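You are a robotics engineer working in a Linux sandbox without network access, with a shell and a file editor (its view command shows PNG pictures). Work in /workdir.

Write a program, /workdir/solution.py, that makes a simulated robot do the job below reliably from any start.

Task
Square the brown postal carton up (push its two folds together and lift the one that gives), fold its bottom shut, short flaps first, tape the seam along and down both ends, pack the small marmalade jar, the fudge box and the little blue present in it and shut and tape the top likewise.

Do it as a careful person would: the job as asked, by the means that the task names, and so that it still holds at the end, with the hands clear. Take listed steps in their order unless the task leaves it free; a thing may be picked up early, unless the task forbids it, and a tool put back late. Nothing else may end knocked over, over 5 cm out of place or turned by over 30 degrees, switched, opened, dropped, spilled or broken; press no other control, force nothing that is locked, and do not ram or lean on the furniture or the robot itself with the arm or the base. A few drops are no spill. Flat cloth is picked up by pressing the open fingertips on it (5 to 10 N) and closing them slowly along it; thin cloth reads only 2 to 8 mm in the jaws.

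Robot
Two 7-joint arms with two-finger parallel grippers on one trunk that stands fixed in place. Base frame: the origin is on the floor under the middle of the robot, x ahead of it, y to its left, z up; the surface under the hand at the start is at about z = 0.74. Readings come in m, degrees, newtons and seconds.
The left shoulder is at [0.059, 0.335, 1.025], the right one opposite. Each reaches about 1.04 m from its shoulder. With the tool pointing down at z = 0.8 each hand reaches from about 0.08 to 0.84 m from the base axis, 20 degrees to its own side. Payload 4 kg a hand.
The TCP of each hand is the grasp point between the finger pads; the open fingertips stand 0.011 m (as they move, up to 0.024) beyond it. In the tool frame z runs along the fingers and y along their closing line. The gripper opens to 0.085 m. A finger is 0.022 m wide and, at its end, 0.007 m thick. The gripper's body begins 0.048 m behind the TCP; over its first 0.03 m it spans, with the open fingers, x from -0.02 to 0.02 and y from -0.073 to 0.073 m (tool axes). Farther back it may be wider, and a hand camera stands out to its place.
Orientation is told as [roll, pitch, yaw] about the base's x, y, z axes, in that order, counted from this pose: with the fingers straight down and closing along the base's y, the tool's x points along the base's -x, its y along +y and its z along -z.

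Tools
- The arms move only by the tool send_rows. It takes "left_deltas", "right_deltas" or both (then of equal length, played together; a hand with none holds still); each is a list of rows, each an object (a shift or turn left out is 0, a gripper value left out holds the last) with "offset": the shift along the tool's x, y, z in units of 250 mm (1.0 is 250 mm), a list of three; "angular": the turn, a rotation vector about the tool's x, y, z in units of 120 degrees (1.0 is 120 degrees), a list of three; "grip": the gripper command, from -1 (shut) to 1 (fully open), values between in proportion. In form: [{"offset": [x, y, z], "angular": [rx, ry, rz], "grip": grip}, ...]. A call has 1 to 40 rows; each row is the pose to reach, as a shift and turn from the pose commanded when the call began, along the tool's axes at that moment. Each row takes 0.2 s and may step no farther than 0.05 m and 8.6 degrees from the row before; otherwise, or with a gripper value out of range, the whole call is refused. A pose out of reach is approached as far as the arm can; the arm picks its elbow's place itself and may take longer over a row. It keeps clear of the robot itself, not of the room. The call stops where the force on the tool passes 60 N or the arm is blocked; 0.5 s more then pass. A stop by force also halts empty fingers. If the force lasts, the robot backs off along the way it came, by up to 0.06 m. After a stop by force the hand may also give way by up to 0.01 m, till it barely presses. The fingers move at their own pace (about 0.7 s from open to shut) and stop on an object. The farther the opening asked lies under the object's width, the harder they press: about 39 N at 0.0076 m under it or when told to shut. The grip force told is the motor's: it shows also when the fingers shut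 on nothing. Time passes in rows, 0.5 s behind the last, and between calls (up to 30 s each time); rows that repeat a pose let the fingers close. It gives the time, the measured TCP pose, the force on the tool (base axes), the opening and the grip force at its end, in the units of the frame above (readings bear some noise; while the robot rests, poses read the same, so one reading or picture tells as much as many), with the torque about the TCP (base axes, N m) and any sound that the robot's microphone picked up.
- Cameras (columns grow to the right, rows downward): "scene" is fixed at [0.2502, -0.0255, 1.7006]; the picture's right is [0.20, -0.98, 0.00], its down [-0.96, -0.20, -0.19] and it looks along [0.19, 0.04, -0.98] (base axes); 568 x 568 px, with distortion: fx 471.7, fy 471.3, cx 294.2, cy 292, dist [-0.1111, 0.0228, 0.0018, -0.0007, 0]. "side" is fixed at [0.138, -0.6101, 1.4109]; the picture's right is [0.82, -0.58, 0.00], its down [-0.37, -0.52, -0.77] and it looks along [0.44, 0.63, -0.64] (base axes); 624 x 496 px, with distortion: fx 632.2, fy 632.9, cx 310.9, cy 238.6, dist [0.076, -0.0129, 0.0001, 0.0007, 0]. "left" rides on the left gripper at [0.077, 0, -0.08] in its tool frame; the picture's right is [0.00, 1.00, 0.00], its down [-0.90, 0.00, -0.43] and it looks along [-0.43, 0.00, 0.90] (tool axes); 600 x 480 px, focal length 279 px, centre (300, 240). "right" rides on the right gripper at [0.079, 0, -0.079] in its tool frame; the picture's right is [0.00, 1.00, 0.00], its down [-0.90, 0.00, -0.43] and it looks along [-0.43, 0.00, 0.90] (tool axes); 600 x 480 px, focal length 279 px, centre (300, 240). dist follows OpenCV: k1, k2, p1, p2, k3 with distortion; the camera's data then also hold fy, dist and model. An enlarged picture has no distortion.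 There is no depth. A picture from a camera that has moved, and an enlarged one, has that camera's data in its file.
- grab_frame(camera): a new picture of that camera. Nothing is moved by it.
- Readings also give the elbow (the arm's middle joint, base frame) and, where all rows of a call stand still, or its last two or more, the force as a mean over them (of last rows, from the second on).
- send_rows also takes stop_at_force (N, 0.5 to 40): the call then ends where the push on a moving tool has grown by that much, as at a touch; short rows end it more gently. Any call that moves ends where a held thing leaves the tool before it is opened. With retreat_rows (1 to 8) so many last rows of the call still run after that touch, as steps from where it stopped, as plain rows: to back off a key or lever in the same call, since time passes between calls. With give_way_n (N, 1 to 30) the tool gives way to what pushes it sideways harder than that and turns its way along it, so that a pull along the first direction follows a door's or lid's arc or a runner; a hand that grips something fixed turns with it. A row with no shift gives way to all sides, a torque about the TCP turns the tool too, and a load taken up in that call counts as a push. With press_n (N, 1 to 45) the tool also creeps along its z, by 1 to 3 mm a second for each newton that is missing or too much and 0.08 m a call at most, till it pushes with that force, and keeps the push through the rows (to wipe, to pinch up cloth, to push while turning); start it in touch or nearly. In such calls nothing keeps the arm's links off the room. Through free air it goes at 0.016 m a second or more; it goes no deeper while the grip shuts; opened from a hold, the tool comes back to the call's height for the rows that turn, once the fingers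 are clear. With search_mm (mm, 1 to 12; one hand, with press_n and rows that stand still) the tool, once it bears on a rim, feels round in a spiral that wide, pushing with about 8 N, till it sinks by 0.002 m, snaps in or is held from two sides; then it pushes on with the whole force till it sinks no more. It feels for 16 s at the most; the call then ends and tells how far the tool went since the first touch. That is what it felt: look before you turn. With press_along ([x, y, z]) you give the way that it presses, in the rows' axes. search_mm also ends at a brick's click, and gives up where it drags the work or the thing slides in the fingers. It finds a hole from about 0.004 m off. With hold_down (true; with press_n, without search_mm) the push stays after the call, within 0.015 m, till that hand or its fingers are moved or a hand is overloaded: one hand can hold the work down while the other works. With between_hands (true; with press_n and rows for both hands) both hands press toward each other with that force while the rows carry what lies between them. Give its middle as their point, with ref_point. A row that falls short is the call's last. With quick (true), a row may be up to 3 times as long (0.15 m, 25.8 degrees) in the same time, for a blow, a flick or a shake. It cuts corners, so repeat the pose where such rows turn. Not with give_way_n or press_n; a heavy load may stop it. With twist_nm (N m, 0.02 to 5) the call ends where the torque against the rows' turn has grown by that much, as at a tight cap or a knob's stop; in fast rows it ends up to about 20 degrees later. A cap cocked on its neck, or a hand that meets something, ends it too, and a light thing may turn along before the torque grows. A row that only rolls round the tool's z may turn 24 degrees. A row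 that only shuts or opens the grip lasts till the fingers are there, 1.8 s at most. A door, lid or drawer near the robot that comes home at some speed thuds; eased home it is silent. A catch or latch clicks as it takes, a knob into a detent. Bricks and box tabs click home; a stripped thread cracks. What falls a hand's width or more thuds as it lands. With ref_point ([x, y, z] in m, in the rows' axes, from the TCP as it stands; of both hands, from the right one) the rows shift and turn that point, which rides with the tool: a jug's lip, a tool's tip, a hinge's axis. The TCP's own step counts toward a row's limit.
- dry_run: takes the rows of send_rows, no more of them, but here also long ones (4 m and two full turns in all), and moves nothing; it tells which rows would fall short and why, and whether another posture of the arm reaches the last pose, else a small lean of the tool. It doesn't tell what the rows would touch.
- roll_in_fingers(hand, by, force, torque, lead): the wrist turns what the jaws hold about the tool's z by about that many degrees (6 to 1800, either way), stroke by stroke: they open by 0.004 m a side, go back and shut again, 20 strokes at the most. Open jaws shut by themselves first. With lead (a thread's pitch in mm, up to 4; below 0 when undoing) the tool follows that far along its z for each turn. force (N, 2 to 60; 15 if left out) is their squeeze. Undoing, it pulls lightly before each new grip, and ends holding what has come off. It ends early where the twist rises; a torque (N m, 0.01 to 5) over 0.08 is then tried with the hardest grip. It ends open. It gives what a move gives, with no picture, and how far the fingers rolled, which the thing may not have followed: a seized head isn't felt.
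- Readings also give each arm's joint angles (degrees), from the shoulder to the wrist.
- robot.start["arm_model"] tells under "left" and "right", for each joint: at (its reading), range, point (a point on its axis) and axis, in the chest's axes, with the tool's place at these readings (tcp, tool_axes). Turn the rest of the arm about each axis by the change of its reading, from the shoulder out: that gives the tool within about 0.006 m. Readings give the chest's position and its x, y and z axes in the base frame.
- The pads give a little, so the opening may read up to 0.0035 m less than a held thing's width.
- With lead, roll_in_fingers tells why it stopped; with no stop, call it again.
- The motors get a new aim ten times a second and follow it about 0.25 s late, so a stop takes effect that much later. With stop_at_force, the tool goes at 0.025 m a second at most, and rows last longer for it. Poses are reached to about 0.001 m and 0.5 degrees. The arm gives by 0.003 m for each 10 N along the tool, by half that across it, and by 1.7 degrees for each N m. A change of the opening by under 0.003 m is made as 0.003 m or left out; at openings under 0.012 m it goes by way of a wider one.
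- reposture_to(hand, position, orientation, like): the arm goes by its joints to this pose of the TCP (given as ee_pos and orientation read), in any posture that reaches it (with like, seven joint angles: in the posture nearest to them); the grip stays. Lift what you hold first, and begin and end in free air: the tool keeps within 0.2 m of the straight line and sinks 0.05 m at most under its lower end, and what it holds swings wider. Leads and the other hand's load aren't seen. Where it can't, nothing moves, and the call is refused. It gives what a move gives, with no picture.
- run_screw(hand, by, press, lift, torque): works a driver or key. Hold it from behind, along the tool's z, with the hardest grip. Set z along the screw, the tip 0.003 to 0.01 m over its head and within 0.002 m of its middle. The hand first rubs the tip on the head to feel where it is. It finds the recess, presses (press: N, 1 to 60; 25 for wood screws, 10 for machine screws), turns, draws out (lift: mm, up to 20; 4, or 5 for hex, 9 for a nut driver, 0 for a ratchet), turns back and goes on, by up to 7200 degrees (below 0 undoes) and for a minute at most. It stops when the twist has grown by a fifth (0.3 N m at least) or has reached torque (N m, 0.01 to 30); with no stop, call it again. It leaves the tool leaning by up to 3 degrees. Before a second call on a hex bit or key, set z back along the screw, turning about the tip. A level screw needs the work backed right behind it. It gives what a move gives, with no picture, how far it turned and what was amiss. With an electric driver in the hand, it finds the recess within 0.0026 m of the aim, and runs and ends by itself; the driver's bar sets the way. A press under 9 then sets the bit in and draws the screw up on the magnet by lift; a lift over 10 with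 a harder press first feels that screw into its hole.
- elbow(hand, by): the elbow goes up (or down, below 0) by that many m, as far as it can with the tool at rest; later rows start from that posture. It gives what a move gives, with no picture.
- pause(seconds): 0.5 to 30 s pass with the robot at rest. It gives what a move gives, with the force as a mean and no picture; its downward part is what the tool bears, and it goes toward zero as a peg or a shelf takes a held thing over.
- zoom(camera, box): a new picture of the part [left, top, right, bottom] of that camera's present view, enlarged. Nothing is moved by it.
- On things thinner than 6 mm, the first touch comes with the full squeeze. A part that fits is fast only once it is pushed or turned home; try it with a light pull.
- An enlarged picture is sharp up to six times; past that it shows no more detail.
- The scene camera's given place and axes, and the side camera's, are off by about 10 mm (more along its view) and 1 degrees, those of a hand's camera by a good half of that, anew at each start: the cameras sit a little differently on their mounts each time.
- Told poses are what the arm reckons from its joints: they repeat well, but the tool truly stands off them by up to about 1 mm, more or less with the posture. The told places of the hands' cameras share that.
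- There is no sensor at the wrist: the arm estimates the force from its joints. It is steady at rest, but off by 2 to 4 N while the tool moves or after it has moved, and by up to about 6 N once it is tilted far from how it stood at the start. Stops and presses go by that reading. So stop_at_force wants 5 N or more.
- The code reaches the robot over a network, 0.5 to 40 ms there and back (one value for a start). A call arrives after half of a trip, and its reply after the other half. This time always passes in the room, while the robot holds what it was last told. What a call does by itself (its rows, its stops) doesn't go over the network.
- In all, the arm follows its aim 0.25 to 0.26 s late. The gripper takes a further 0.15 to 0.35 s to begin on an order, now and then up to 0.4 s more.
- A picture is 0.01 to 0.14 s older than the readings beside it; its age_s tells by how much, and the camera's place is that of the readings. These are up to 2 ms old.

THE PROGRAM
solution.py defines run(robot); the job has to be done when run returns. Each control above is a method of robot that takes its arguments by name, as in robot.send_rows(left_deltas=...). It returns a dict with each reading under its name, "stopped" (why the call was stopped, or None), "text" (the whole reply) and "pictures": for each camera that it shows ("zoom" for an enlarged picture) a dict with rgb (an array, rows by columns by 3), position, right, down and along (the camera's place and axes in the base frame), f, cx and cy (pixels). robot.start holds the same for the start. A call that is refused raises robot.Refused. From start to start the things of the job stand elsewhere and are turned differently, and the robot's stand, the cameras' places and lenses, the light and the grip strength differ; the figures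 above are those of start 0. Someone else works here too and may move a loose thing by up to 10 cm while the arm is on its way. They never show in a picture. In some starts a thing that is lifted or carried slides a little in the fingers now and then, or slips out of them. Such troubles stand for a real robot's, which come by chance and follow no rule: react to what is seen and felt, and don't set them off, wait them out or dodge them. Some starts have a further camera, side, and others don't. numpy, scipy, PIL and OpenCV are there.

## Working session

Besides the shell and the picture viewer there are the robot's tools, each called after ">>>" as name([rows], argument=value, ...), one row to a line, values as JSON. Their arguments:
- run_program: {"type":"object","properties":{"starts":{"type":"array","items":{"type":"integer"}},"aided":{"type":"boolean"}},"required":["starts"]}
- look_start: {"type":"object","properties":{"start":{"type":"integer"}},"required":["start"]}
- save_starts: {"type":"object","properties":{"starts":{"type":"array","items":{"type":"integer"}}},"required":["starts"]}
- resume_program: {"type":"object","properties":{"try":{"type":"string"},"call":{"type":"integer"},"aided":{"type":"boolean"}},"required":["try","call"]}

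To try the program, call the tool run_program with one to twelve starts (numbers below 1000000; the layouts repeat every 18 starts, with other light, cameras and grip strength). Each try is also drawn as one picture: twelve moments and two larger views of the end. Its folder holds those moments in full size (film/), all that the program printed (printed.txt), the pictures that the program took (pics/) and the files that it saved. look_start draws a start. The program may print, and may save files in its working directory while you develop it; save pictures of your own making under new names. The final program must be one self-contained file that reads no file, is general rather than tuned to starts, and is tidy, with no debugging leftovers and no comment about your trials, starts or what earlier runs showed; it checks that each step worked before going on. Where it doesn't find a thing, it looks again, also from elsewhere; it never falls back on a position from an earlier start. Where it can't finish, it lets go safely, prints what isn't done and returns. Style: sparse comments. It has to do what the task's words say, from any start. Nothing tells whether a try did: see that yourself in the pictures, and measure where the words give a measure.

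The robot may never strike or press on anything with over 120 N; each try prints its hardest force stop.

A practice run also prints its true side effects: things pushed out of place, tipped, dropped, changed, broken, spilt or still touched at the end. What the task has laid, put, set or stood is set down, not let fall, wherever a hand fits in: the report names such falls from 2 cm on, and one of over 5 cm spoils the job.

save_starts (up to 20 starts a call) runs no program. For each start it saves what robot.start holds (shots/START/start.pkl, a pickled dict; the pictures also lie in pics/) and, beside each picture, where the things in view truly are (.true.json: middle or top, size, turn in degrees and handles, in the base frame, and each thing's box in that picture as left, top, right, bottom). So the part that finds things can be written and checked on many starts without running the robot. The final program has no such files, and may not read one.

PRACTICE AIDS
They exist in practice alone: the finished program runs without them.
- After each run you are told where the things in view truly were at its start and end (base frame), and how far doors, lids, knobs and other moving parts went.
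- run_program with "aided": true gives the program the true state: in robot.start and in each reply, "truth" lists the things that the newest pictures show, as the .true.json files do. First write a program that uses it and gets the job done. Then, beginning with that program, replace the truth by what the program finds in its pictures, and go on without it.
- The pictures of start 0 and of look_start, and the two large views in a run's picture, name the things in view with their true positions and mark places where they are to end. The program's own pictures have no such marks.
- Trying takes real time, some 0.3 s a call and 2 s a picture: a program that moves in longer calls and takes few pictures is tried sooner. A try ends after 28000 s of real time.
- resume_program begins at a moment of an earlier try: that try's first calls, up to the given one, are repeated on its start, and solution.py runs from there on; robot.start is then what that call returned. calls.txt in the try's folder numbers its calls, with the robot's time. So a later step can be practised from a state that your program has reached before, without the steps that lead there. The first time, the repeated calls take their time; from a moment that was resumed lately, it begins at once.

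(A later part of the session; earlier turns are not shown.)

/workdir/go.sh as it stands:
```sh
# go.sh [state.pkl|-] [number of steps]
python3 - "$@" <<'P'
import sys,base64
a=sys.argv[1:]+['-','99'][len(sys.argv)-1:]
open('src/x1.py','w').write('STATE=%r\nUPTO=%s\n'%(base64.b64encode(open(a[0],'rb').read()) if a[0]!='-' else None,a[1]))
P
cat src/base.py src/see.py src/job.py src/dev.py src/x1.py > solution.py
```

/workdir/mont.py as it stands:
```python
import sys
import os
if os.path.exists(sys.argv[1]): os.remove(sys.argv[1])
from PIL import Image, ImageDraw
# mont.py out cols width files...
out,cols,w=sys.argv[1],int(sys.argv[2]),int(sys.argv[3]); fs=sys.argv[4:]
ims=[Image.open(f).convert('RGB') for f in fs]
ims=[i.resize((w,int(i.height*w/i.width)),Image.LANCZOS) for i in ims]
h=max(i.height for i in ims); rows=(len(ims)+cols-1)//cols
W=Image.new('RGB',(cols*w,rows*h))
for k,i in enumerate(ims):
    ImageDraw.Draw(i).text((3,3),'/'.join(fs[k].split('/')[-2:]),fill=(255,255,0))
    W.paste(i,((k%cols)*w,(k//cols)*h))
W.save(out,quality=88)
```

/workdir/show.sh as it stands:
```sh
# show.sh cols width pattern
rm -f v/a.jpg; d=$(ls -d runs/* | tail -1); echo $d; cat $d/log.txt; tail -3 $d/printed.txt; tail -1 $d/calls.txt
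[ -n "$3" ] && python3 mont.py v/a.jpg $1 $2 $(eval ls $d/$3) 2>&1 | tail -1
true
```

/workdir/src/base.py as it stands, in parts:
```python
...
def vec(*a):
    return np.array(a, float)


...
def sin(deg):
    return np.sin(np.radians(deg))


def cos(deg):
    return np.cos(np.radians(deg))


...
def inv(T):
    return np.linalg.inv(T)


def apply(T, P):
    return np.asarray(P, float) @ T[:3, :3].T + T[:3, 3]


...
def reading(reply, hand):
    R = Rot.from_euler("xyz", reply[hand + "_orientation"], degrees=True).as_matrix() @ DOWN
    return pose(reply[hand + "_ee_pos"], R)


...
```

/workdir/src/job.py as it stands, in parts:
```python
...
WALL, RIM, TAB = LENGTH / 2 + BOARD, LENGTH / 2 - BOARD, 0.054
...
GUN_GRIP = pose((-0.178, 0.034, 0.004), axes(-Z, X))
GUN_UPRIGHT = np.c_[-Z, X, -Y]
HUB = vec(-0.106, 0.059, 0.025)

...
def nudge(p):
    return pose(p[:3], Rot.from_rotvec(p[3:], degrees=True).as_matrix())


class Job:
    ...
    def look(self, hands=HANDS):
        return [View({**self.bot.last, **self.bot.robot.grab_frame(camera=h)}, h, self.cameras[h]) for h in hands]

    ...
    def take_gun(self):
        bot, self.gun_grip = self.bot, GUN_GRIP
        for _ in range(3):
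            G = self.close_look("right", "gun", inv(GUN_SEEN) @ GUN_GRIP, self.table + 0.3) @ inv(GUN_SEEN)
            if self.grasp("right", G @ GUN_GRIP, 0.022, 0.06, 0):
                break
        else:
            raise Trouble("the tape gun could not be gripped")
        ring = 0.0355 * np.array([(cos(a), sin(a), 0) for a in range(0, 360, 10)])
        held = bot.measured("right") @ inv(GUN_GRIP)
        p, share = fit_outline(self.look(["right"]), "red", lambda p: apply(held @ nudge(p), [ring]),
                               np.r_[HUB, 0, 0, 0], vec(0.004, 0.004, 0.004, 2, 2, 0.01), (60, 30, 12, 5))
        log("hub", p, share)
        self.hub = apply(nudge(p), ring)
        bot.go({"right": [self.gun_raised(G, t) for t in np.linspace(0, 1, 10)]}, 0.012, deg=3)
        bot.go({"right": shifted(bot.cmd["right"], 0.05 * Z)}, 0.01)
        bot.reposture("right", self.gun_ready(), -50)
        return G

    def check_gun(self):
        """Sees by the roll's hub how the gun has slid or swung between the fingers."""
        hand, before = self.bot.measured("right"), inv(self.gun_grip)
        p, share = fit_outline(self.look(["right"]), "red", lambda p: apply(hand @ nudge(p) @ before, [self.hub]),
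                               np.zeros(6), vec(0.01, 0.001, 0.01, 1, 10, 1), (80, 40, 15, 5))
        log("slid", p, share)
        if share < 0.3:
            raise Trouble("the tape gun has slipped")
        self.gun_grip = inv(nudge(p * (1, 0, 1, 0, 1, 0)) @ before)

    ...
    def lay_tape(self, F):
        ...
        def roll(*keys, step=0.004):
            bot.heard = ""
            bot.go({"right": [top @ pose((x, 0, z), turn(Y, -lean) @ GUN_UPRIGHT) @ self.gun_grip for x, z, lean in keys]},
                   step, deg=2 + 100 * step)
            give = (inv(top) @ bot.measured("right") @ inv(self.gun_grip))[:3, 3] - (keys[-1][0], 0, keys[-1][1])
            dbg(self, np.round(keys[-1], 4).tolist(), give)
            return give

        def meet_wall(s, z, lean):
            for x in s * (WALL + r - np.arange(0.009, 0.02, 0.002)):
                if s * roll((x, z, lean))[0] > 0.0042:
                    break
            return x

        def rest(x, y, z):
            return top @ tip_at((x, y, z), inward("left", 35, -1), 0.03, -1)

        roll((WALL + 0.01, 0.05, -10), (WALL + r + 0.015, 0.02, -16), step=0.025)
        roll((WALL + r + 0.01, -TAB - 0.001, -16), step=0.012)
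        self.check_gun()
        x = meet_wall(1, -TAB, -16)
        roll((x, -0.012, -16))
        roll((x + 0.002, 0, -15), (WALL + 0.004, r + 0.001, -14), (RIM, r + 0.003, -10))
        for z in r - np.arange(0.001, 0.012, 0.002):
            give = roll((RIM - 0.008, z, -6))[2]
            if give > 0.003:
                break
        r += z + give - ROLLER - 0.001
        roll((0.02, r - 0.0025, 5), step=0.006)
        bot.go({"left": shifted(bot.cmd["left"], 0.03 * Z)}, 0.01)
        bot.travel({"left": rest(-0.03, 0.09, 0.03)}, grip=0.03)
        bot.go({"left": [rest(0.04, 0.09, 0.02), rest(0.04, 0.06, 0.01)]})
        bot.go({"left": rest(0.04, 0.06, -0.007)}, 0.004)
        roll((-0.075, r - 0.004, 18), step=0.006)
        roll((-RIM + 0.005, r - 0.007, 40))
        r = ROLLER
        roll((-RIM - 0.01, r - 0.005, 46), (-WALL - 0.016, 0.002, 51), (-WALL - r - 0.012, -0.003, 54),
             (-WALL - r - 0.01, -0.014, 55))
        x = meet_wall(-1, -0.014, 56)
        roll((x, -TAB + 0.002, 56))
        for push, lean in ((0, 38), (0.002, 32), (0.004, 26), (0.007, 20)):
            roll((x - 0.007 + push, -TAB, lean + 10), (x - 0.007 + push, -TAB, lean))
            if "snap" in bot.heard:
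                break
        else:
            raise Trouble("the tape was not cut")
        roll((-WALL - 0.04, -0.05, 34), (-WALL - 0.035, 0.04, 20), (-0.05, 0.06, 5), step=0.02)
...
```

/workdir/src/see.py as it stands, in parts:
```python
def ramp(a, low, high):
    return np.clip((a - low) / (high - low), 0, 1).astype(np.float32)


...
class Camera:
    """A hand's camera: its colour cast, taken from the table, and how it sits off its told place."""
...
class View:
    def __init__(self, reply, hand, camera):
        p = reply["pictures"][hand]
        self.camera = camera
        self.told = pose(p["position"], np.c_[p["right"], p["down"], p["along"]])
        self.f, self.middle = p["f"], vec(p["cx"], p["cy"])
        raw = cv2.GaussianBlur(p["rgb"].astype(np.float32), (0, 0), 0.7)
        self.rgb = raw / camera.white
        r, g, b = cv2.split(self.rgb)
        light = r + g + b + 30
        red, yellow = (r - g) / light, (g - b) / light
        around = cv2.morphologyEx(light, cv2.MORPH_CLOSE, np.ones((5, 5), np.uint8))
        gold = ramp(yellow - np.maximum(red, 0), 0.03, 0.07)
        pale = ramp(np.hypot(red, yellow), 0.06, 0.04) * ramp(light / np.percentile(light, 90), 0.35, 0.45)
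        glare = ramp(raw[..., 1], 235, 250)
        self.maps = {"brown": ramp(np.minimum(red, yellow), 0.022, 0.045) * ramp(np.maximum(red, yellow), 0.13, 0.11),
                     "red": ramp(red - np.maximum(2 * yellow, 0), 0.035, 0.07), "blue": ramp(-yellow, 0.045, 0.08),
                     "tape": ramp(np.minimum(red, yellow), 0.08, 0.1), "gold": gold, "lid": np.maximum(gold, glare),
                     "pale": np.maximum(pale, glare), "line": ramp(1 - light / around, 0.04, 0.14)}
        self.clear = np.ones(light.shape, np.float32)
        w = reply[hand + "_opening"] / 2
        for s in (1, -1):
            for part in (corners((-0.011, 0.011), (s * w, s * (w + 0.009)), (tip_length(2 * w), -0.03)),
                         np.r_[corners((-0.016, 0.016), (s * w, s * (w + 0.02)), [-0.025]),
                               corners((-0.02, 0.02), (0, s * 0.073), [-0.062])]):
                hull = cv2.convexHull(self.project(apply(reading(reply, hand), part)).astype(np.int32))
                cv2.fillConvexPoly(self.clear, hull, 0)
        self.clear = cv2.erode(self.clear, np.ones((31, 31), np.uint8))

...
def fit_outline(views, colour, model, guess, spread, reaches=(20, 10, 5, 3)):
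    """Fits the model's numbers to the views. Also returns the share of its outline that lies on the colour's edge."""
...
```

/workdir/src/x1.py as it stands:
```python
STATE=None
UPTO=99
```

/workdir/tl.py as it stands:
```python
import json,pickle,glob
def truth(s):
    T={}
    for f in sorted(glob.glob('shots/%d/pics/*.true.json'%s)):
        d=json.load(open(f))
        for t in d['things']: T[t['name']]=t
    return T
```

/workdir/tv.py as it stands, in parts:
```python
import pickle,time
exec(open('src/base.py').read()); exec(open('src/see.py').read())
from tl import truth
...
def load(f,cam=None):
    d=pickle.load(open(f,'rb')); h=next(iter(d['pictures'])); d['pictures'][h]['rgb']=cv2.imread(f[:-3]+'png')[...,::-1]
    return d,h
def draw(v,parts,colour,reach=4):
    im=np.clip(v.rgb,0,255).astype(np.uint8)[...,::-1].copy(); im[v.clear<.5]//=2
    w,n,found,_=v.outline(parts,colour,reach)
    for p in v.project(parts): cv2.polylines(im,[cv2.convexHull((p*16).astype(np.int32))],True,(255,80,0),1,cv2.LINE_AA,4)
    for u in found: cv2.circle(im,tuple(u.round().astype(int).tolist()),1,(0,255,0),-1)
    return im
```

>>> run_program(starts=[11], aided=true)

```text
start 11: the program ran to its end; ended at 540 s after 212 calls; force stops 0; side effects: none; picture: runs/050_start11/film.png
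truly, at the start (base frame, m): brown postal carton middle [0.4, -0.115, 0.742], turned -90.0 degrees; small marmalade jar middle [0.466, 0.098, 0.772], turned -97.0 degrees; brown postal carton inside top [0.35, -0.115, 0.818], turned -90.0 degrees; fudge box middle [0.387, 0.108, 0.76], turned -94.0 degrees; little blue present middle [0.308, 0.118, 0.762], turned -99.0 degrees; brown postal carton back top flap middle [0.494, -0.265, 0.751], turned to 0.0 degrees (shut 90.0, open 0.0); brown postal carton right top flap middle [0.49, -0.295, 0.744], turned to -0.0 degrees (shut 90.0, open 0.0); brown postal carton back wall middle [0.4, -0.265, 0.751], turned to 178.0 degrees (shut 90.0, open 0.0); brown postal carton right wall middle [0.4, -0.295, 0.744], turned to 2.0 degrees (shut 90.0, open 0.0); red present tray middle [0.387, 0.108, 0.746], turned -97.0 degrees; brown postal carton front top flap middle [0.494, -0.115, 0.742], turned to 0.0 degrees (shut 90.0, open 0.0); brown postal carton left top flap middle [0.49, -0.085, 0.748], turned to 0.0 degrees (shut 90.0, open 0.0); brown postal carton back bottom flap middle [0.306, -0.265, 0.751], turned to 0.0 degrees (shut 90.0, open 0.0); brown postal carton left wall middle [0.4, -0.085, 0.748], turned to 2.0 degrees (shut 90.0, open 0.0); brown postal carton right bottom flap middle [0.31, -0.295, 0.744], turned to -0.0 degrees (shut 90.0, open 0.0); carton leaflet middle [0.76, -0.17, 0.873], turned -90.0 degrees
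truly, at the end (base frame, m): brown postal carton middle [0.425, -0.098, 0.871], turned -164.0 degrees; small marmalade jar middle [0.466, 0.098, 0.772], turned -97.0 degrees; brown postal carton inside top [0.446, -0.172, 0.921], turned -164.0 degrees; fudge box middle [0.387, 0.108, 0.76], turned -94.0 degrees; little blue present middle [0.308, 0.118, 0.762], turned -99.0 degrees; brown postal carton front bottom flap middle [0.435, -0.135, 0.927], turned to 90.3 degrees (shut 90.0, open 0.0); brown postal carton back bottom flap middle [0.457, -0.209, 0.927], turned to 89.8 degrees (shut 90.0, open 0.0); brown postal carton back wall middle [0.468, -0.246, 0.871], turned to 90.3 degrees (shut 90.0, open 0.0); brown postal carton right bottom flap middle [0.38, -0.192, 0.923], turned to 90.0 degrees (shut 90.0, open 0.0); brown postal carton left bottom flap middle [0.512, -0.153, 0.923], turned to 90.0 degrees (shut 90.0, open 0.0); brown postal carton right wall middle [0.344, -0.202, 0.871], turned to 89.7 degrees (shut 90.0, open 0.0); brown postal carton left wall middle [0.549, -0.142, 0.871], turned to 89.7 degrees (shut 90.0, open 0.0); brown postal carton front top flap middle [0.425, -0.099, 0.778], turned to 0.9 degrees (shut 90.0, open 0.0); brown postal carton back top flap middle [0.467, -0.245, 0.778], turned to 1.2 degrees (shut 90.0, open 0.0); red tape gun middle [0.432, -0.506, 0.769], turned 3.0 degrees; red present tray middle [0.387, 0.108, 0.746], turned -97.0 degrees
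truly, parts that move: brown postal carton back top flap turns from 90 (shut) to 0 (open) degrees: 0 at the start, 0 to 2.5 on the way, 1.2 at the end; brown postal carton right top flap turns from 90 (shut) to 0 (open) degrees: -0 at the start, -0 to -0 on the way, 0 at the end; brown postal carton back wall turns from 90 (shut) to 0 (open) degrees: 178 at the start, 47.1 to 178 on the way, 90.3 at the end; brown postal carton right wall turns from 90 (shut) to 0 (open) degrees: 2 at the start, 2 to 132.9 on the way, 89.7 at the end; brown postal carton front top flap turns from 90 (shut) to 0 (open) degrees: 0 at the start, -0.2 to 1.4 on the way, 0.9 at the end; brown postal carton left top flap turns from 90 (shut) to 0 (open) degrees: 0 at the start, 0 to 0 on the way, 0 at the end; brown postal carton back bottom flap turns from 90 (shut) to 0 (open) degrees: 0 at the start, 0 to 90.3 on the way, 89.8 at the end; brown postal carton left wall turns from 90 (shut) to 0 (open) degrees: 2 at the start, 2 to 132.9 on the way, 89.7 at the end
Stopped: the tape does not hold all along. Not done: tape the bottom, turn it upright, pack the jar, pack the fudge box, pack the present, make room for the flaps, fold the top, tape the top.
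```

```bash
cd /workdir && bash show.sh
```

```text
runs/050_start11
== find the things #2 0.0
survey 0.9604 [0.4006, -0.1898, 0.74, 0.1813, -0.003, -0.001, 0.0007, 0.2476, 0.1832, 0.3362, -0.0036, -0.0003, -0.0055, 0.2526, -0.2276, -0.7466]
work [0.435, -0.175] 0.0
== square the carton #12 14.9
  #15 fit [0.401, -0.188] [-0.3, 88.0, -0.0] 0.72 err [1.5 2.3] yaw -90.0 shear 88 
   #17  STOP row 12 (left hand): the force on the tool changed by as much as 
felt 0.74 [0.5, -0.4, 4.0]
#18 25 0.3508 C[0.403, -0.112, 0.742] y-90.0 t0 bw=155 FL[2, 14, 4] FR[1, -14, 4]
#20 over  C[0.416, -0.084, 0.847] y-77.0 t80 bw=47 FL[-2, 2, 0] FR[2, -2, 0]
  #27 fit [0.433, -0.164] [12.5, 4.5, -0.4] 0.94 err [1.1 0. ] yaw -78.0 shear 4 
== turn it bottom up #27 66.1
#31 clamped  C[0.418, -0.089, 0.848] y-79.0 t89  FL[0, 9, 1] FR[1, -8, 1]
#33 down  C[0.42, -0.1, 0.871] y-167.0 t89  FL[1, 5, 7] FR[-1, -9, 4]
  #37 fit [0.436, -0.174] [12.7, 0.8, 0.3] 0.92 err [1.  0.9] yaw -167.0 shear 1 
== fold the bottom #37 86.9
#40 short  C[0.421, -0.099, 0.871] y-167.0 t90 lbf=140 rbf=142 FL[-3, 0, 5] FR[2, -1, 4]
   near limit [('right', [-87, -35, -87, 126, -43, 49, 36])]
  #47 fit [0.437, -0.173] [12.8, 1.3, 0.3] 0.95 err [0.6 0.2] yaw -167.0 shear 2 lbf=85 rbf=87
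#50 long  C[0.421, -0.099, 0.871] y-168.0 t90  FL[0, -4, 9] FR[1, 2, 9]
  #55 fit [0.437, -0.174] [12.9, 0.6, 51.9] 0.82 err [0.9 0.3] yaw -167.0 shear 1 bbf=52 fbf=52 lbf=88 rbf=88
== tape the bottom #55 146.9
#59 hold  C[0.42, -0.099, 0.871] y-168.0 t90  FL[-1, -1, 10] FR[1, -1, 3]
  #61 spot gun [0.398, -0.526] 1 score 0.83 ease 52 err [0.5 1. ] 1
#64 grasp 0.022 22.6 C[0.42, -0.099, 0.871] y-168.0 t90  FL[-1, 0, 9] FR[2, -1, 0] g[35, -17, 4]
hub [-0.107, 0.0587, 0.0255, 1.5625, 1.2349, -0.0] 0.9872
#69 [0.135, 0.02, -16.0] [0.0013, 0.0006, -0.0014] C[0.42, -0.099, 0.871] y-168.0 t90  FL[-1, 0, 9] FR[-2, -2, -2] g[35, -17, 6]
#70 [0.13, -0.055, -16.0] [0.0006, 0.0006, -0.0004] C[0.42, -0.099, 0.871] y-168.0 t90  FL[-1, 0, 9] FR[-1, -2, -2] g[35, -17, 6]
slid [-0.0003, -0.0002, -0.0064, -1.6324, -7.1339, -0.3905] 0.9359
   #72  !heard:rip
#72 [0.111, -0.054, -16.0] [0.0047, -0.0001, -0.0012] C[0.42, -0.099, 0.871] y-168.0 t90  FL[-1, 0, 8] FR[2, 0, -2] g[35, -18, 6]
#73 [0.111, -0.012, -16.0] [0.004, -0.0007, -0.0018] C[0.42, -0.099, 0.871] y-168.0 t90  FL[-2, 0, 9] FR[3, -1, -2] g[36, -18, 7]
#74 [0.1015, 0.0145, -10.0] [-0.0018, -0.0004, 0.0004] C[0.42, -0.099, 0.871] y-168.0 t90  FL[-2, 0, 9] FR[-2, -4, -1] g[37, -17, 7]
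   #75  !heard:snap, rip
#75 [0.0935, 0.0105, -6.0] [-0.0013, 0.0012, 0.0039] C[0.42, -0.099, 0.871] y-168.0 t90  FL[-1, 0, 8] FR[-1, -4, 6] g[36, -17, 7]
   #76  !heard:rip, rip
#76 [0.02, 0.0109, 5.0] [0.0011, 0.0008, 0.0036] C[0.42, -0.099, 0.871] y-168.0 t90  FL[-1, 0, 8] FR[1, -1, 9] g[37, -17, 8]
   #81  !heard:rip, rip, rip
#81 [-0.075, 0.0094, 18.0] [0.0031, 0.0007, 0.0037] C[0.42, -0.1, 0.871] y-168.0 t90  FL[0, 2, 14] FR[2, -2, 11] g[36, -17, 6]
   #82  !heard:rip
#82 [-0.0965, 0.0064, 40.0] [0.0018, -0.0006, 0.0019] C[0.42, -0.1, 0.871] y-168.0 t90  FL[0, 2, 14] FR[0, -3, 2] g[34, -19, 5]
   #83  !heard:rip
#83 [-0.13, -0.014, 55.0] [-0.0002, 0.0002, -0.0006] C[0.42, -0.1, 0.871] y-168.0 t90  FL[0, 2, 14] FR[-1, -3, -2] g[35, -17, 5]
   near limit [('right', [-93, 53, -62, 139, -25, 68, 12])]
   #84  !heard:rip
#84 [-0.111, -0.014, 56.0] [-0.0049, 0.0014, -0.0011] C[0.423, -0.1, 0.871] y-166.0 t90  FL[2, 0, 11] FR[-6, -5, 0] g[35, -15, 4]
   near limit [('right', [-90, 54, -62, 138, -26, 67, 12])]
   #85  !heard:rip
#85 [-0.111, -0.052, 56.0] [-0.0036, 0.0013, -0.0014] C[0.423, -0.1, 0.871] y-166.0 t90  FL[2, 0, 11] FR[-6, -5, 0] g[35, -16, 4]
   near limit [('right', [-86, 61, -56, 139, -22, 61, 14])]
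#86 [-0.118, -0.054, 38.0] [-0.0004, -0.0001, 0.0001] C[0.423, -0.1, 0.871] y-166.0 t90  FL[2, 1, 11] FR[-2, -3, -1] g[35, -17, 6]
   near limit [('right', [-79, 51, -57, 134, -32, 67, -2])]
   #87  !heard:snap
#87 [-0.116, -0.054, 32.0] [-0.0056, 0.0021, 0.0008] C[0.423, -0.1, 0.871] y-166.0 t90  FL[2, 1, 11] FR[-6, -4, 2] g[35, -16, 5]
#88 [-0.05, 0.06, 5.0] [0.0009, 0.0009, -0.0002] C[0.423, -0.1, 0.871] y-166.0 t90  FL[1, 1, 12] FR[0, -3, -3] g[35, -17, 6]
  #99 fit [0.44, -0.173] [14.3, 0.0, 83.4] 0.96 err [0.5 0.9] yaw -166.0 shear 0 
taped [0.039400000125169754, 0.9584000110626221, 1.0, 1.0]
  #108 fit [0.44, -0.173] [14.3, -0.2, 83.1] 0.97 err [0.7 1. ] yaw -166.0 shear 0 
#112 hold  C[0.421, -0.099, 0.871] y-166.0 t90  FL[-1, 2, 11] FR[0, -3, 1]
  #114 spot gun [0.402, -0.526] 2 score 0.81 ease 52 err [ 0.2 -0.1] 1
#117 grasp 0.022 22.7 C[0.421, -0.1, 0.871] y-166.0 t90  FL[-1, 2, 10] FR[0, 0, 1] g[36, -18, 4]
hub [-0.1063, 0.0588, 0.0262, 1.1033, 0.8615, 0.0] 0.9625
#122 [0.135, 0.02, -16.0] [0.001, 0.0011, -0.0012] C[0.421, -0.1, 0.871] y-166.0 t90  FL[-1, 2, 10] FR[-2, -3, -2] g[36, -18, 6]
#123 [0.13, -0.055, -16.0] [-0.0001, -0.0005, -0.0003] C[0.421, -0.1, 0.871] y-166.0 t90  FL[-1, 2, 11] FR[0, -3, -2] g[36, -17, 6]
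slid [-0.0003, -0.0002, -0.0067, -1.4209, -7.2155, -0.1813] 0.9114
   #125  !heard:rip
#125 [0.111, -0.054, -16.0] [0.005, -0.0003, -0.0008] C[0.421, -0.1, 0.871] y-166.0 t90  FL[-1, 2, 10] FR[2, -2, -3] g[36, -18, 5]
#126 [0.111, -0.012, -16.0] [0.0039, -0.0004, -0.002] C[0.421, -0.1, 0.871] y-166.0 t90  FL[-1, 2, 11] FR[1, -2, -3] g[36, -18, 6]
   #127  !heard:snap, rip
#127 [0.1015, 0.0145, -10.0] [-0.0013, -0.0003, 0.0011] C[0.421, -0.1, 0.871] y-166.0 t90  FL[-1, 2, 10] FR[-1, -4, -1] g[38, -17, 7]
#128 [0.0935, 0.0105, -6.0] [-0.0015, 0.0013, 0.0045] C[0.421, -0.1, 0.871] y-166.0 t90  FL[-1, 2, 10] FR[0, -3, 7] g[37, -16, 7]
   #129  !heard:rip, rip
#129 [0.02, 0.0115, 5.0] [-0.0007, 0.0021, 0.0034] C[0.421, -0.1, 0.871] y-166.0 t90  FL[-1, 2, 10] FR[-1, -4, 9] g[37, -17, 7]
   #134  !heard:rip, rip, rip
#134 [-0.075, 0.01, 18.0] [0.0022, 0.001, 0.0038] C[0.421, -0.099, 0.871] y-166.0 t90  FL[0, -2, 11] FR[1, -3, 11] g[37, -18, 6]
   #135  !heard:rip
#135 [-0.0965, 0.007, 40.0] [0.001, 0.0002, 0.0017] C[0.421, -0.099, 0.871] y-166.0 t90  FL[0, -2, 11] FR[0, -4, 4] g[35, -19, 5]
   #136  !heard:rip
#136 [-0.13, -0.014, 55.0] [-0.0004, -0.0012, 0.0] C[0.421, -0.099, 0.871] y-166.0 t90  FL[0, -2, 11] FR[-1, -3, -3] g[36, -17, 5]
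   near limit [('right', [-92, 54, -62, 138, -24, 70, 11])]
   #137  !heard:rip
#137 [-0.111, -0.014, 56.0] [-0.0049, 0.0018, -0.0031] C[0.424, -0.099, 0.871] y-165.0 t90  FL[1, -2, 10] FR[-6, -4, -1] g[36, -16, 4]
   near limit [('right', [-88, 55, -62, 136, -26, 68, 10])]
   #138  !heard:rip
#138 [-0.111, -0.052, 56.0] [-0.0032, 0.0003, -0.0006] C[0.425, -0.099, 0.871] y-165.0 t90  FL[1, -2, 10] FR[-7, -5, 0] g[36, -15, 4]
   near limit [('right', [-85, 60, -56, 137, -22, 63, 13])]
   #139  !heard:snap
#139 [-0.118, -0.054, 38.0] [-0.0004, 0.0, -0.0004] C[0.424, -0.099, 0.871] y-165.0 t90  FL[1, -2, 10] FR[-3, -3, -4] g[37, -16, 5]
#140 [-0.05, 0.06, 5.0] [0.0017, 0.0008, 0.0001] C[0.425, -0.099, 0.871] y-165.0 t90  FL[1, -2, 10] FR[-1, -3, -2] g[37, -17, 5]
  #151 fit [0.444, -0.172] [15.6, 0.1, 85.4] 0.94 err [0.9 1. ] yaw -165.0 shear 0 
taped [0.028599999845027924, 0.9368000030517578, 1.0, 1.0]
  #160 fit [0.444, -0.172] [15.5, 0.3, 85.4] 0.91 err [1.  0.9] yaw -165.0 shear 0 
#164 hold  C[0.423, -0.099, 0.871] y-165.0 t90  FL[-1, 2, 10] FR[2, -2, 2]
  #166 spot gun [0.407, -0.525] 3 score 0.81 ease 52 err [ 1.2 -0.1] 1
#169 grasp 0.022 22.4 C[0.423, -0.099, 0.871] y-165.0 t90  FL[-2, 2, 10] FR[2, -2, 1] g[35, -18, 4]
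hub [-0.1071, 0.0585, 0.0259, 1.2808, 0.8155, -0.0] 1.0
#174 [0.135, 0.02, -16.0] [0.0009, 0.0011, -0.0013] C[0.423, -0.099, 0.871] y-165.0 t90  FL[-2, 2, 10] FR[-1, -3, -1] g[36, -17, 6]
#175 [0.13, -0.055, -16.0] [0.0009, -0.0004, -0.0006] C[0.423, -0.099, 0.871] y-165.0 t90  FL[-2, 2, 10] FR[-1, -3, -1] g[35, -18, 5]
slid [-0.0004, -0.0002, -0.0061, -1.4032, -6.6477, -0.4638] 0.9241
#177 [0.111, -0.054, -16.0] [0.0058, -0.0008, -0.0016] C[0.423, -0.099, 0.871] y-165.0 t90  FL[-2, 2, 10] FR[3, -3, -3] g[36, -17, 6]
#178 [0.111, -0.012, -16.0] [0.004, -0.0003, -0.0017] C[0.423, -0.099, 0.871] y-165.0 t90  FL[-2, 2, 10] FR[3, -2, -2] g[36, -18, 6]
#179 [0.1015, 0.0145, -10.0] [-0.001, -0.0006, 0.0002] C[0.423, -0.099, 0.871] y-165.0 t90  FL[-2, 2, 10] FR[-1, -4, -1] g[36, -17, 6]
   #180  !heard:rip
#180 [0.0935, 0.0105, -6.0] [-0.0014, 0.0001, 0.0037] C[0.423, -0.099, 0.871] y-165.0 t90  FL[-2, 2, 10] FR[0, -2, 6] g[36, -16, 7]
   #181  !heard:rip, rip
#181 [0.02, 0.0107, 5.0] [0.0001, 0.0016, 0.0035] C[0.423, -0.099, 0.871] y-165.0 t90  FL[-2, 2, 10] FR[-1, -2, 6] g[37, -17, 6]
   #186  !heard:rip, rip, rip
#186 [-0.075, 0.0092, 18.0] [0.0024, 0.0008, 0.0038] C[0.423, -0.1, 0.871] y-165.0 t90  FL[2, 0, 13] FR[0, -4, 11] g[36, -18, 6]
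   #187  !heard:rip
#187 [-0.0965, 0.0062, 40.0] [0.0018, 0.0007, 0.0021] C[0.423, -0.1, 0.871] y-165.0 t90  FL[1, 0, 13] FR[-1, -2, 4] g[35, -19, 5]
   #188  !heard:rip
#188 [-0.13, -0.014, 55.0] [-0.0005, -0.0004, -0.0002] C[0.423, -0.099, 0.871] y-165.0 t90  FL[1, 0, 13] FR[-1, -2, 0] g[35, -17, 5]
   near limit [('right', [-90, 55, -62, 136, -24, 71, 9])]
   #189  !heard:rip
#189 [-0.111, -0.014, 56.0] [-0.0055, 0.0014, -0.0017] C[0.426, -0.099, 0.871] y-164.0 t90  FL[3, 0, 12] FR[-6, -4, -1] g[35, -16, 4]
   near limit [('right', [-87, 56, -62, 134, -25, 69, 9])]
   #190  !heard:rip
#190 [-0.111, -0.052, 56.0] [-0.0045, 0.0018, -0.0018] C[0.426, -0.099, 0.871] y-164.0 t90  FL[3, 0, 12] FR[-5, -5, 0] g[36, -16, 4]
   near limit [('right', [-84, 61, -57, 135, -21, 64, 12])]
   #191  !heard:snap
#191 [-0.118, -0.054, 38.0] [-0.0012, 0.0009, -0.0008] C[0.426, -0.099, 0.871] y-164.0 t90  FL[3, 0, 12] FR[-5, -5, -2] g[35, -16, 5]
#192 [-0.05, 0.06, 5.0] [0.0009, 0.0013, -0.0006] C[0.426, -0.099, 0.871] y-164.0 t90  FL[2, 0, 13] FR[-1, -4, -2] g[35, -17, 5]
  #203 fit [0.447, -0.171] [16.7, 0.6, 84.2] 0.92 err [0.6 0.7] yaw -164.0 shear 0 
taped [0.0608999989926815, 0.9196000099182129, 1.0, 1.0]
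  #212 fit [0.447, -0.171] [16.6, 0.5, 84.3] 0.93 err [0.4 0.6] yaw -164.0 shear 0 
Stopped: the tape does not hold all along. Not done: tape the bottom, turn it upright, pack the jar, pack the fudge box, pack the present, make room for the flaps, fold the top, tape the top.
212 540.1 s grab_frame
```

```bash
cd /workdir && ls runs/050_start11/g*.png | xargs -n1 basename | tr '\n' ' '; python3 mont.py v/a.jpg 3 600 runs/050_start11/g{101,103,153,155,205,207}_left.png
```

```text
g001_left.png g002_right.png g004_left.png g005_right.png g007_left.png g008_right.png g011_left.png g012_right.png g014_left.png g015_right.png g026_left.png g027_right.png g036_left.png g037_right.png g046_left.png g047_right.png g054_left.png g055_right.png g061_right.png g065_right.png g071_right.png g098_left.png g099_right.png g101_left.png g104_left.png g107_left.png g108_right.png g114_right.png g118_right.png g124_right.png g150_left.png g151_right.png g153_left.png g156_left.png g159_left.png g160_right.png g166_right.png g170_right.png g176_right.png g202_left.png g203_right.png g205_left.png g208_left.png g211_left.png g212_right.png Traceback (most recent call last):
  File "/workdir/mont.py", line 7, in <module>
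    ims=[Image.open(f).convert('RGB') for f in fs]
         ~~~~~~~~~~^^^
    fp = builtins.open(filename, "rb")
FileNotFoundError: [Errno 2] No such file or directory: 'runs/050_start11/g103_left.png'
```

View /workdir/v/a.jpg

```text
The path /workdir/v/a.jpg does not exist. Please provide a valid path.
```

```bash
cd /workdir && python3 mont.py v/a.jpg 3 600 runs/050_start11/g{101,153,205,104,156,208}_left.png
```

```text
(no output)
```

View /workdir/v/a.jpg

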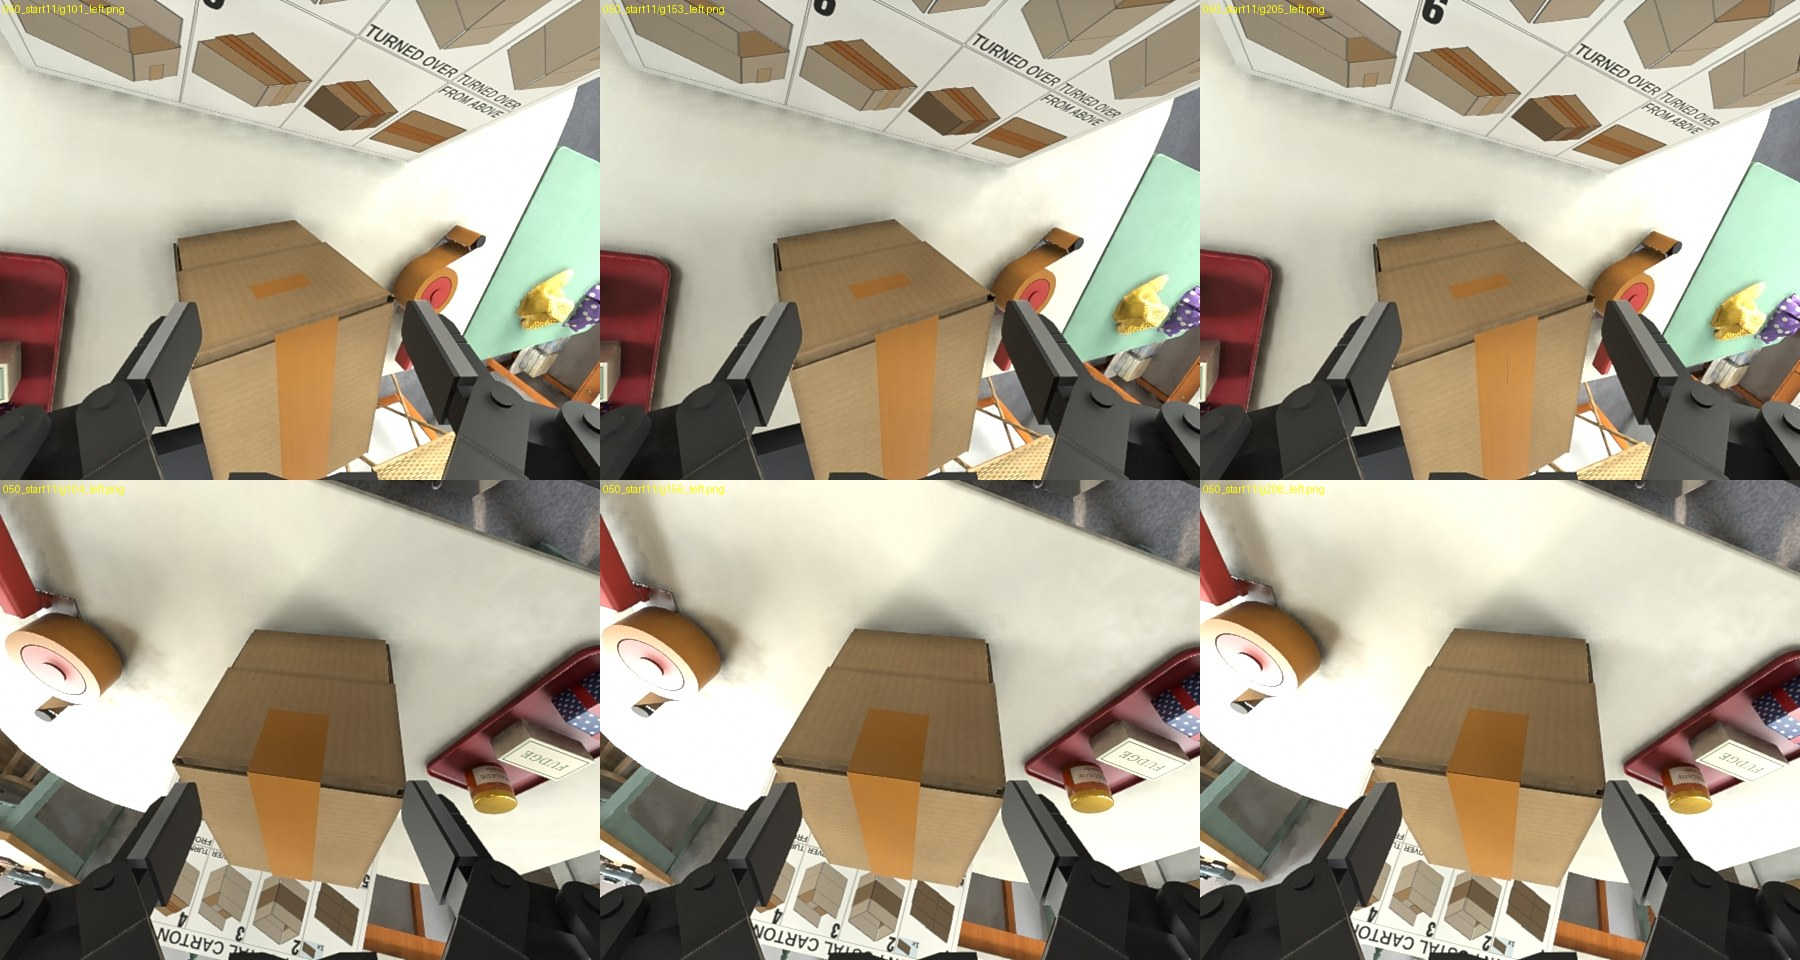

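```bash
cd /workdir && cut -c1-200 runs/046*/log.txt | head -40; sed -n '/def lay_tape/,/def tape/p' src/job_v1.py
```

```text
#2 [0.135, 0.02, -16.0] [0.1359, 0.0011, 0.0197] [-0.16, -0.4, -0.52] C[0.419, -0.1, 0.797] y12.0 t90  FL[-1, 1, 11] FR[-1, -4, -2] g[38, -18, 6]
#3 [0.13, -0.05, -16.0] [0.1305, -0.0003, -0.0503] [-0.59, -0.37, -0.56] C[0.419, -0.1, 0.797] y12.0 t90  FL[-1, 1, 11] FR[-2, -2, -1] g[38, -17, 7]
   #4  !heard:rip
#4 [0.109, -0.049, -16.0] [0.1145, -0.0001, -0.0504] [-0.25, -1.08, -0.65] C[0.419, -0.1, 0.797] y12.0 t90  FL[-1, 1, 12] FR[2, -2, -1] g[38, -19, 6]
#5 [0.109, -0.04, -16.0] [0.1136, -0.0005, -0.0412] [-0.17, -0.93, -0.49] C[0.419, -0.1, 0.797] y12.0 t90  FL[-1, 1, 12] FR[2, -1, -3] g[38, -18, 7]
   #6  !heard:rip
#6 [0.109, -0.03, -16.0] [0.1137, -0.0003, -0.031] [-0.42, -0.83, -0.56] C[0.419, -0.1, 0.797] y12.0 t90  FL[-1, 1, 12] FR[1, -3, -2] g[38, -18, 7]
#7 [0.109, -0.012, -16.0] [0.1135, -0.0007, -0.0138] [-0.3, -0.86, -0.62] C[0.419, -0.1, 0.797] y12.0 t90  FL[-1, 1, 12] FR[2, -3, -3] g[38, -19, 7]
   #8  !heard:rip
#8 [0.1125, 0.0125, -14.0] [0.1124, 0.0002, 0.0128] [-0.54, -0.48, -0.74] C[0.419, -0.1, 0.797] y12.0 t90  FL[-1, 1, 12] FR[-2, -4, -1] g[39, -18, 7]
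#9 [0.1015, 0.0145, -10.0] [0.1006, 0.0003, 0.0158] [-0.23, -0.21, -0.45] C[0.419, -0.1, 0.797] y12.0 t90  FL[0, 1, 11] FR[-1, -3, 0] g[39, -18, 7]
   #10  !heard:rip, rip
#10 [0.0865, 0.009, -5.0] [0.0841, 0.0016, 0.0141] [-0.48, 0.03, -0.52] C[0.419, -0.1, 0.797] y12.0 t90  FL[0, 1, 11] FR[-1, -2, 8] g[38, -17, 5]
   #11  !heard:rip, rip
#11 [0.02, 0.009, 5.0] [0.0201, 0.0021, 0.0134] [-0.45, -0.31, -0.43] C[0.419, -0.1, 0.797] y12.0 t90  FL[0, 1, 10] FR[0, -4, 10] g[38, -17, 4]
#15 held  C[0.419, -0.1, 0.797] y12.0 t90  FL[-2, 5, 20] FR[0, -3, 8] g[37, -17, 4]
   #16  !heard:rip, rip, rip, rip
#16 [-0.08, 0.0065, 35.0] [-0.0789, 0.0011, 0.0096] [-0.19, -0.62, -0.42] C[0.419, -0.1, 0.797] y12.0 t90  FL[-2, 5, 20] FR[0, -2, 3] g[36, -18, 4]
   #17  !heard:rip
#17 [-0.1015, 0.0055, 42.0] [-0.0996, 0.0008, 0.0085] [0.02, -0.9, -0.56] C[0.419, -0.1, 0.797] y12.0 t90  FL[-2, 5, 20] FR[-1, -2, 4] g[35, -18, 4]
#18 [-0.1245, 0.002, 51.0] [-0.1253, -0.0004, 0.0026] [-0.35, -0.07, -0.44] C[0.419, -0.1, 0.797] y12.0 t90  FL[-2, 5, 21] FR[-1, -4, -2] g[36, -17, 4]
   near limit [('right', [-83, 67, -55, 136, -18, 63, 8])]
#19 [-0.13, -0.02, 55.0] [-0.1299, -0.0001, -0.0191] [-0.28, -0.1, -0.42] C[0.419, -0.1, 0.797] y12.0 t90  FL[-2, 5, 20] FR[-1, -3, -3] g[35, -17, 4]
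   near limit [('right', [-84, 72, -51, 136, -12, 61, 12])]
   #20  !heard:rip
#20 [-0.111, -0.02, 56.0] [-0.1162, 0.0036, -0.0201] [-0.59, 0.38, -0.54] C[0.419, -0.1, 0.797] y12.0 t90  FL[-2, 6, 21] FR[-7, -5, 0] g[36, -15, 4]
   near limit [('right', [-81, 72, -52, 135, -13, 60, 12])]
   #21  !heard:rip
#21 [-0.111, -0.035, 56.0] [-0.1151, 0.0035, -0.0353] [-0.5, 0.49, -0.42] C[0.419, -0.1, 0.797] y12.0 t90  FL[-2, 5, 20] FR[-8, -4, 0] g[36, -16, 4]
   near limit [('right', [-80, 74, -50, 134, -12, 59, 13])]
#22 [-0.111, -0.05, 56.0] [-0.1155, 0.0029, -0.0496] [-0.47, 0.29, -0.45] C[0.419, -0.1, 0.797] y12.0 t90  FL[-2, 5, 20] FR[-7, -4, 0] g[36, -16, 4]
   near limit [('right', [-80, 76, -48, 133, -10, 58, 14])]
   q [15, 39, -30, 103, -18, 15, 59] [-80, 76, -48, 133, -10, 58, 14]
#23 [-0.117, -0.052, 48.0] [-0.1164, 0.0009, -0.0516] [-0.32, -0.04, -0.67] C[0.419, -0.1, 0.797] y12.0 t90  FL[-2, 5, 20] FR[-4, -2, -2] g[36, -16, 4]
#24 [-0.117, -0.052, 44.0] [-0.118, 0.0007, -0.0519] [-0.49, 0.13, -0.74] C[0.419, -0.1, 0.797] y12.0 t90  FL[-2, 5, 20] FR[-4, -3, -2] g[36, -16, 4]
   #25  !heard:snap
#25 [-0.118, -0.052, 40.0] [-0.1191, 0.0006, -0.0514] [-0.14, 0.04, -0.55] C[0.419, -0.1, 0.797] y12.0 t90  FL[-2, 5, 20] FR[-3, -3, -4] g[36, -16, 3]
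#26 [-0.118, -0.052, 34.0] [-0.1208, 0.0017, -0.0512] [-0.39, 0.29, -0.41] C[0.419, -0.1, 0.797] y12.0 t90  FL[-2, 5, 20] FR[-5, -4, -2] g[36, -16, 4]
#27 [-0.05, 0.06, 5.0] [-0.0494, -0.0001, 0.0603] [-0.45, -0.28, -0.52] C[0.419, -0.1, 0.797] y12.0 t90  FL[-2, 7, 21] FR[-2, -3, -2] g[37, -17, 5]
```

```bash
cd /workdir && cat > t3.py <<'P'
exec(open('tv.py').read()); exec(open('src/job.py').read())
R='runs/050_start11/'
name,st=pickle.load(open(R+'state55.pkl','rb'))
def view(f):
    d,h=load(R+f+'.pkl'); c=Camera(d['pictures'][h]); c.__dict__.update(st['cams'][h]); return d,View(d,h,c)
ring = 0.0355 * np.array([(cos(a), sin(a), 0) for a in range(0, 360, 10)])
hub=apply(nudge(vec(-0.107, 0.0587, 0.0255, 1.5625, 1.2349, 0)),ring)
ims=[]
for f,p in (('g065_right',np.zeros(6)),('g071_right',np.zeros(6)),('g071_right',vec(-0.0003, -0.0002, -0.0064, -1.6324, -7.1339, -0.3905))):
    d,v=view(f); print([t for t in d['truth'] if 'gun' in t['name']],d['right_orientation'])
    ims.append(draw(v,apply(reading(d,'right')@nudge(p)@inv(GUN_GRIP),[hub]),'red',15))
cv2.imwrite('v/a.jpg',np.hstack(ims))
P
python3 t3.py
```

```text
[{'name': 'red tape gun', 'centre': [0.419, -0.508, 0.769], 'size': [0.307, 0.125, 0.058], 'yaw': 1.0, 'tilt': 0, 'foot_top_z': [0.74, 0.798], 'handles': [[0.326, -0.527, 0.769]]}] [0.1, 0.2, -178.8]
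[{'name': 'red tape gun', 'centre': [0.65, -0.123, 0.996], 'size': [0.307, 0.125, 0.058], 'yaw': -175.0, 'tilt': 92, 'foot_top_z': [0.831, 1.162], 'handles': [[0.659, -0.124, 1.091]]}] [90.8, -74.1, 12.1]
[{'name': 'red tape gun', 'centre': [0.65, -0.123, 0.996], 'size': [0.307, 0.125, 0.058], 'yaw': -175.0, 'tilt': 92, 'foot_top_z': [0.831, 1.162], 'handles': [[0.659, -0.124, 1.091]]}] [90.8, -74.1, 12.1]
```

View /workdir/v/a.jpg

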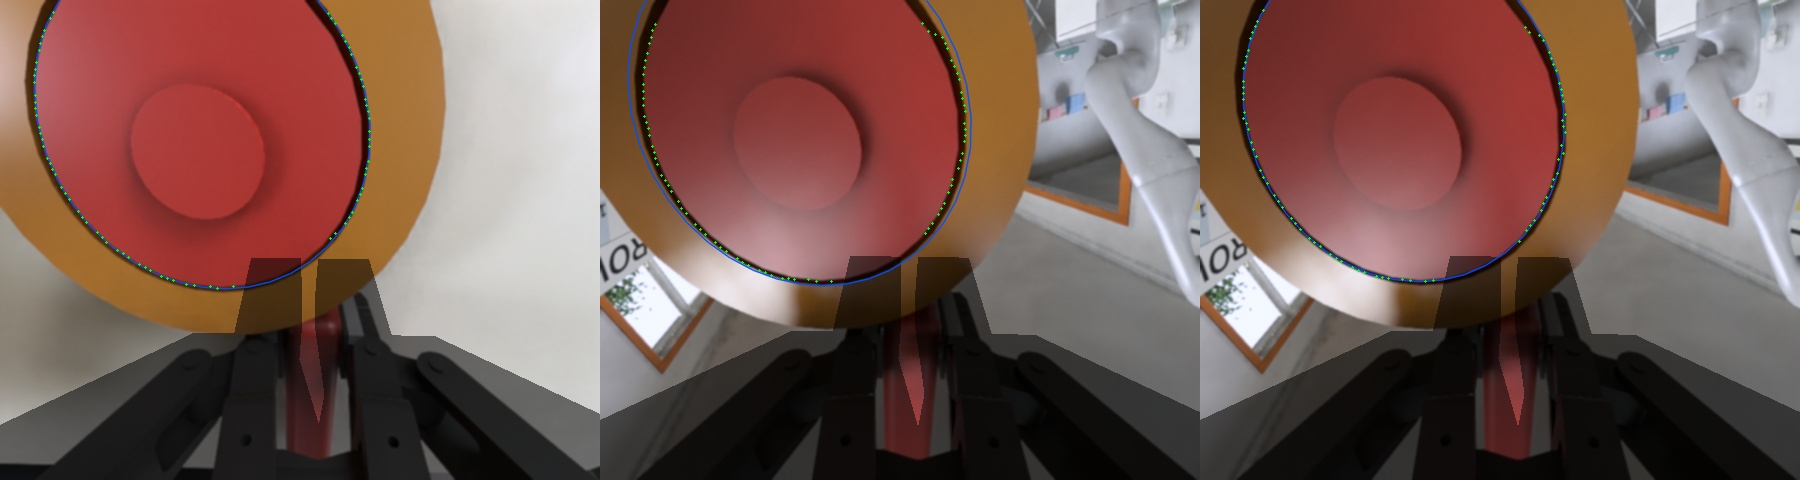

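```bash
cd /workdir && python3 - <<'P'
s=open('src/see.py').read()
s=s.replace('''"tape": ramp(np.minimum(red, yellow), 0.08, 0.1), "gold"''','''"hub": ramp((g - b) / (np.percentile(g - b, 90) + 1), 0.55, 0.3), "gold"''')
open('src/see.py','w').write(s)
s=open('src/job.py').read()
s=s.replace('''self.look(["right"]), "red"''','''self.look(["right"]), "hub"''')
open('src/job.py','w').write(s)
P
cat > t3.py <<'P'
exec(open('tv.py').read()); exec(open('src/job.py').read())
np.set_printoptions(suppress=True,precision=4)
R='runs/050_start11/'
name,st=pickle.load(open(R+'state55.pkl','rb'))
def view(f):
    d,h=load(R+f+'.pkl'); c=Camera(d['pictures'][h]); c.__dict__.update(st['cams'][h]); return d,View(d,h,c)
for rad in (.0355,.037,.038):
  ring = rad * np.array([(cos(a), sin(a), 0) for a in range(0, 360, 10)])
  for a,b in ((65,71),(118,124),(170,176)):
    d,v=view('g%03d_right'%a); held=reading(d,'right')@inv(GUN_GRIP)
    p, share = fit_outline([v], "hub", lambda p: apply(held @ nudge(p), [ring]),np.r_[HUB, 0, 0, 0], vec(0.004, 0.004, 0.004, 2, 2, 0.01), (60, 30, 12, 5))
    hub=apply(nudge(p),ring); print(p,round(share,2),end=' ')
    d,v=view('g%03d_right'%b); hand=reading(d,'right')
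    p, share = fit_outline([v], "hub", lambda p: apply(hand @ nudge(p) @ inv(GUN_GRIP), [hub]),np.zeros(6), vec(0.01, 0.001, 0.003, 1, 10, 1), (80, 40, 15, 5))
    print(p,round(share,2),[t['tilt'] for t in d['truth'] if 'gun' in t['name']])
P
python3 t3.py
```

```text
[-0.107   0.0591  0.0262 -0.2841  1.3066 -0.    ] 0.96 [-0.     -0.0003 -0.0005  0.3689 -2.4618 -0.5017] 0.77 [92]
[-0.1063  0.059   0.0266 -0.0023  1.1326  0.    ] 0.97 [-0.     -0.0002 -0.0001  0.3992 -1.9714 -0.3051] 0.77 [92]
[-0.1069  0.0589  0.0265 -0.3918  1.3663 -0.    ] 0.98 [-0.0001 -0.0005  0.0007  0.4894 -1.1752 -0.5054] 0.83 [92]
[-0.1074  0.0599  0.0235 -0.1042  1.2768 -0.    ] 0.96 [ 0.0001 -0.0003 -0.0002  0.1046 -2.1067 -0.4854] 0.76 [92]
[-0.1066  0.0599  0.024  -0.0394  1.1335  0.    ] 0.97 [ 0.0002 -0.0003  0.0002  0.5362 -1.9688 -0.3178] 0.77 [92]
[-0.1073  0.0598  0.0239 -0.5742  1.2905 -0.    ] 0.96 [-0.     -0.0005  0.0003  0.1724 -1.3813 -0.4817] 0.81 [92]
[-0.1076  0.0605  0.0217 -0.2453  1.2806 -0.    ] 0.96 [ 0.0003 -0.0004 -0.      0.455  -2.3105 -0.5135] 0.76 [92]
[-0.1068  0.0605  0.0222 -0.0115  1.1648  0.    ] 0.97 [ 0.0003 -0.0003  0.0003  0.4368 -1.8028 -0.3014] 0.77 [92]
[-0.1076  0.0604  0.022  -0.3349  1.2515  0.    ] 0.98 [ 0.0001 -0.0005  0.0005  0.3117 -1.2993 -0.5489] 0.82 [92]
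```

```bash
cd /workdir && python3 - <<'P'
s=open('src/job.py').read()
s=s.replace("HUB = vec(-0.106, 0.059, 0.025)","HUB = vec(-0.107, 0.059, 0.026)").replace("ring = 0.0355 *","ring = 0.036 *")
s=s.replace("vec(0.01, 0.001, 0.01, 1, 10, 1)","vec(0.01, 0.001, 0.003, 1, 10, 1)")
s=s.replace("""        def meet_wall(s, z, lean):
            for x in s * (WALL + r - np.arange(0.009, 0.02, 0.002)):
                if s * roll((x, z, lean))[0] > 0.0042:
""","""        def meet_wall(s, z, lean, enough):
            for x in s * (WALL + r - np.arange(0.009, 0.022, 0.0015)):
                if s * roll((x, z, lean))[0] > enough:
""")
s=s.replace("meet_wall(1, -TAB, -16)","meet_wall(1, -TAB, -16, 0.0065)").replace("meet_wall(-1, -0.014, 56)","meet_wall(-1, -0.014, 56, 0.0053)")
s=s.replace("rest(0.04, 0.06, -0.007)","rest(0.04, 0.06, -0.01)")
open('src/job.py','w').write(s)
P
sh go.sh runs/050_start11/state55.pkl
```

```text
(no output)
```

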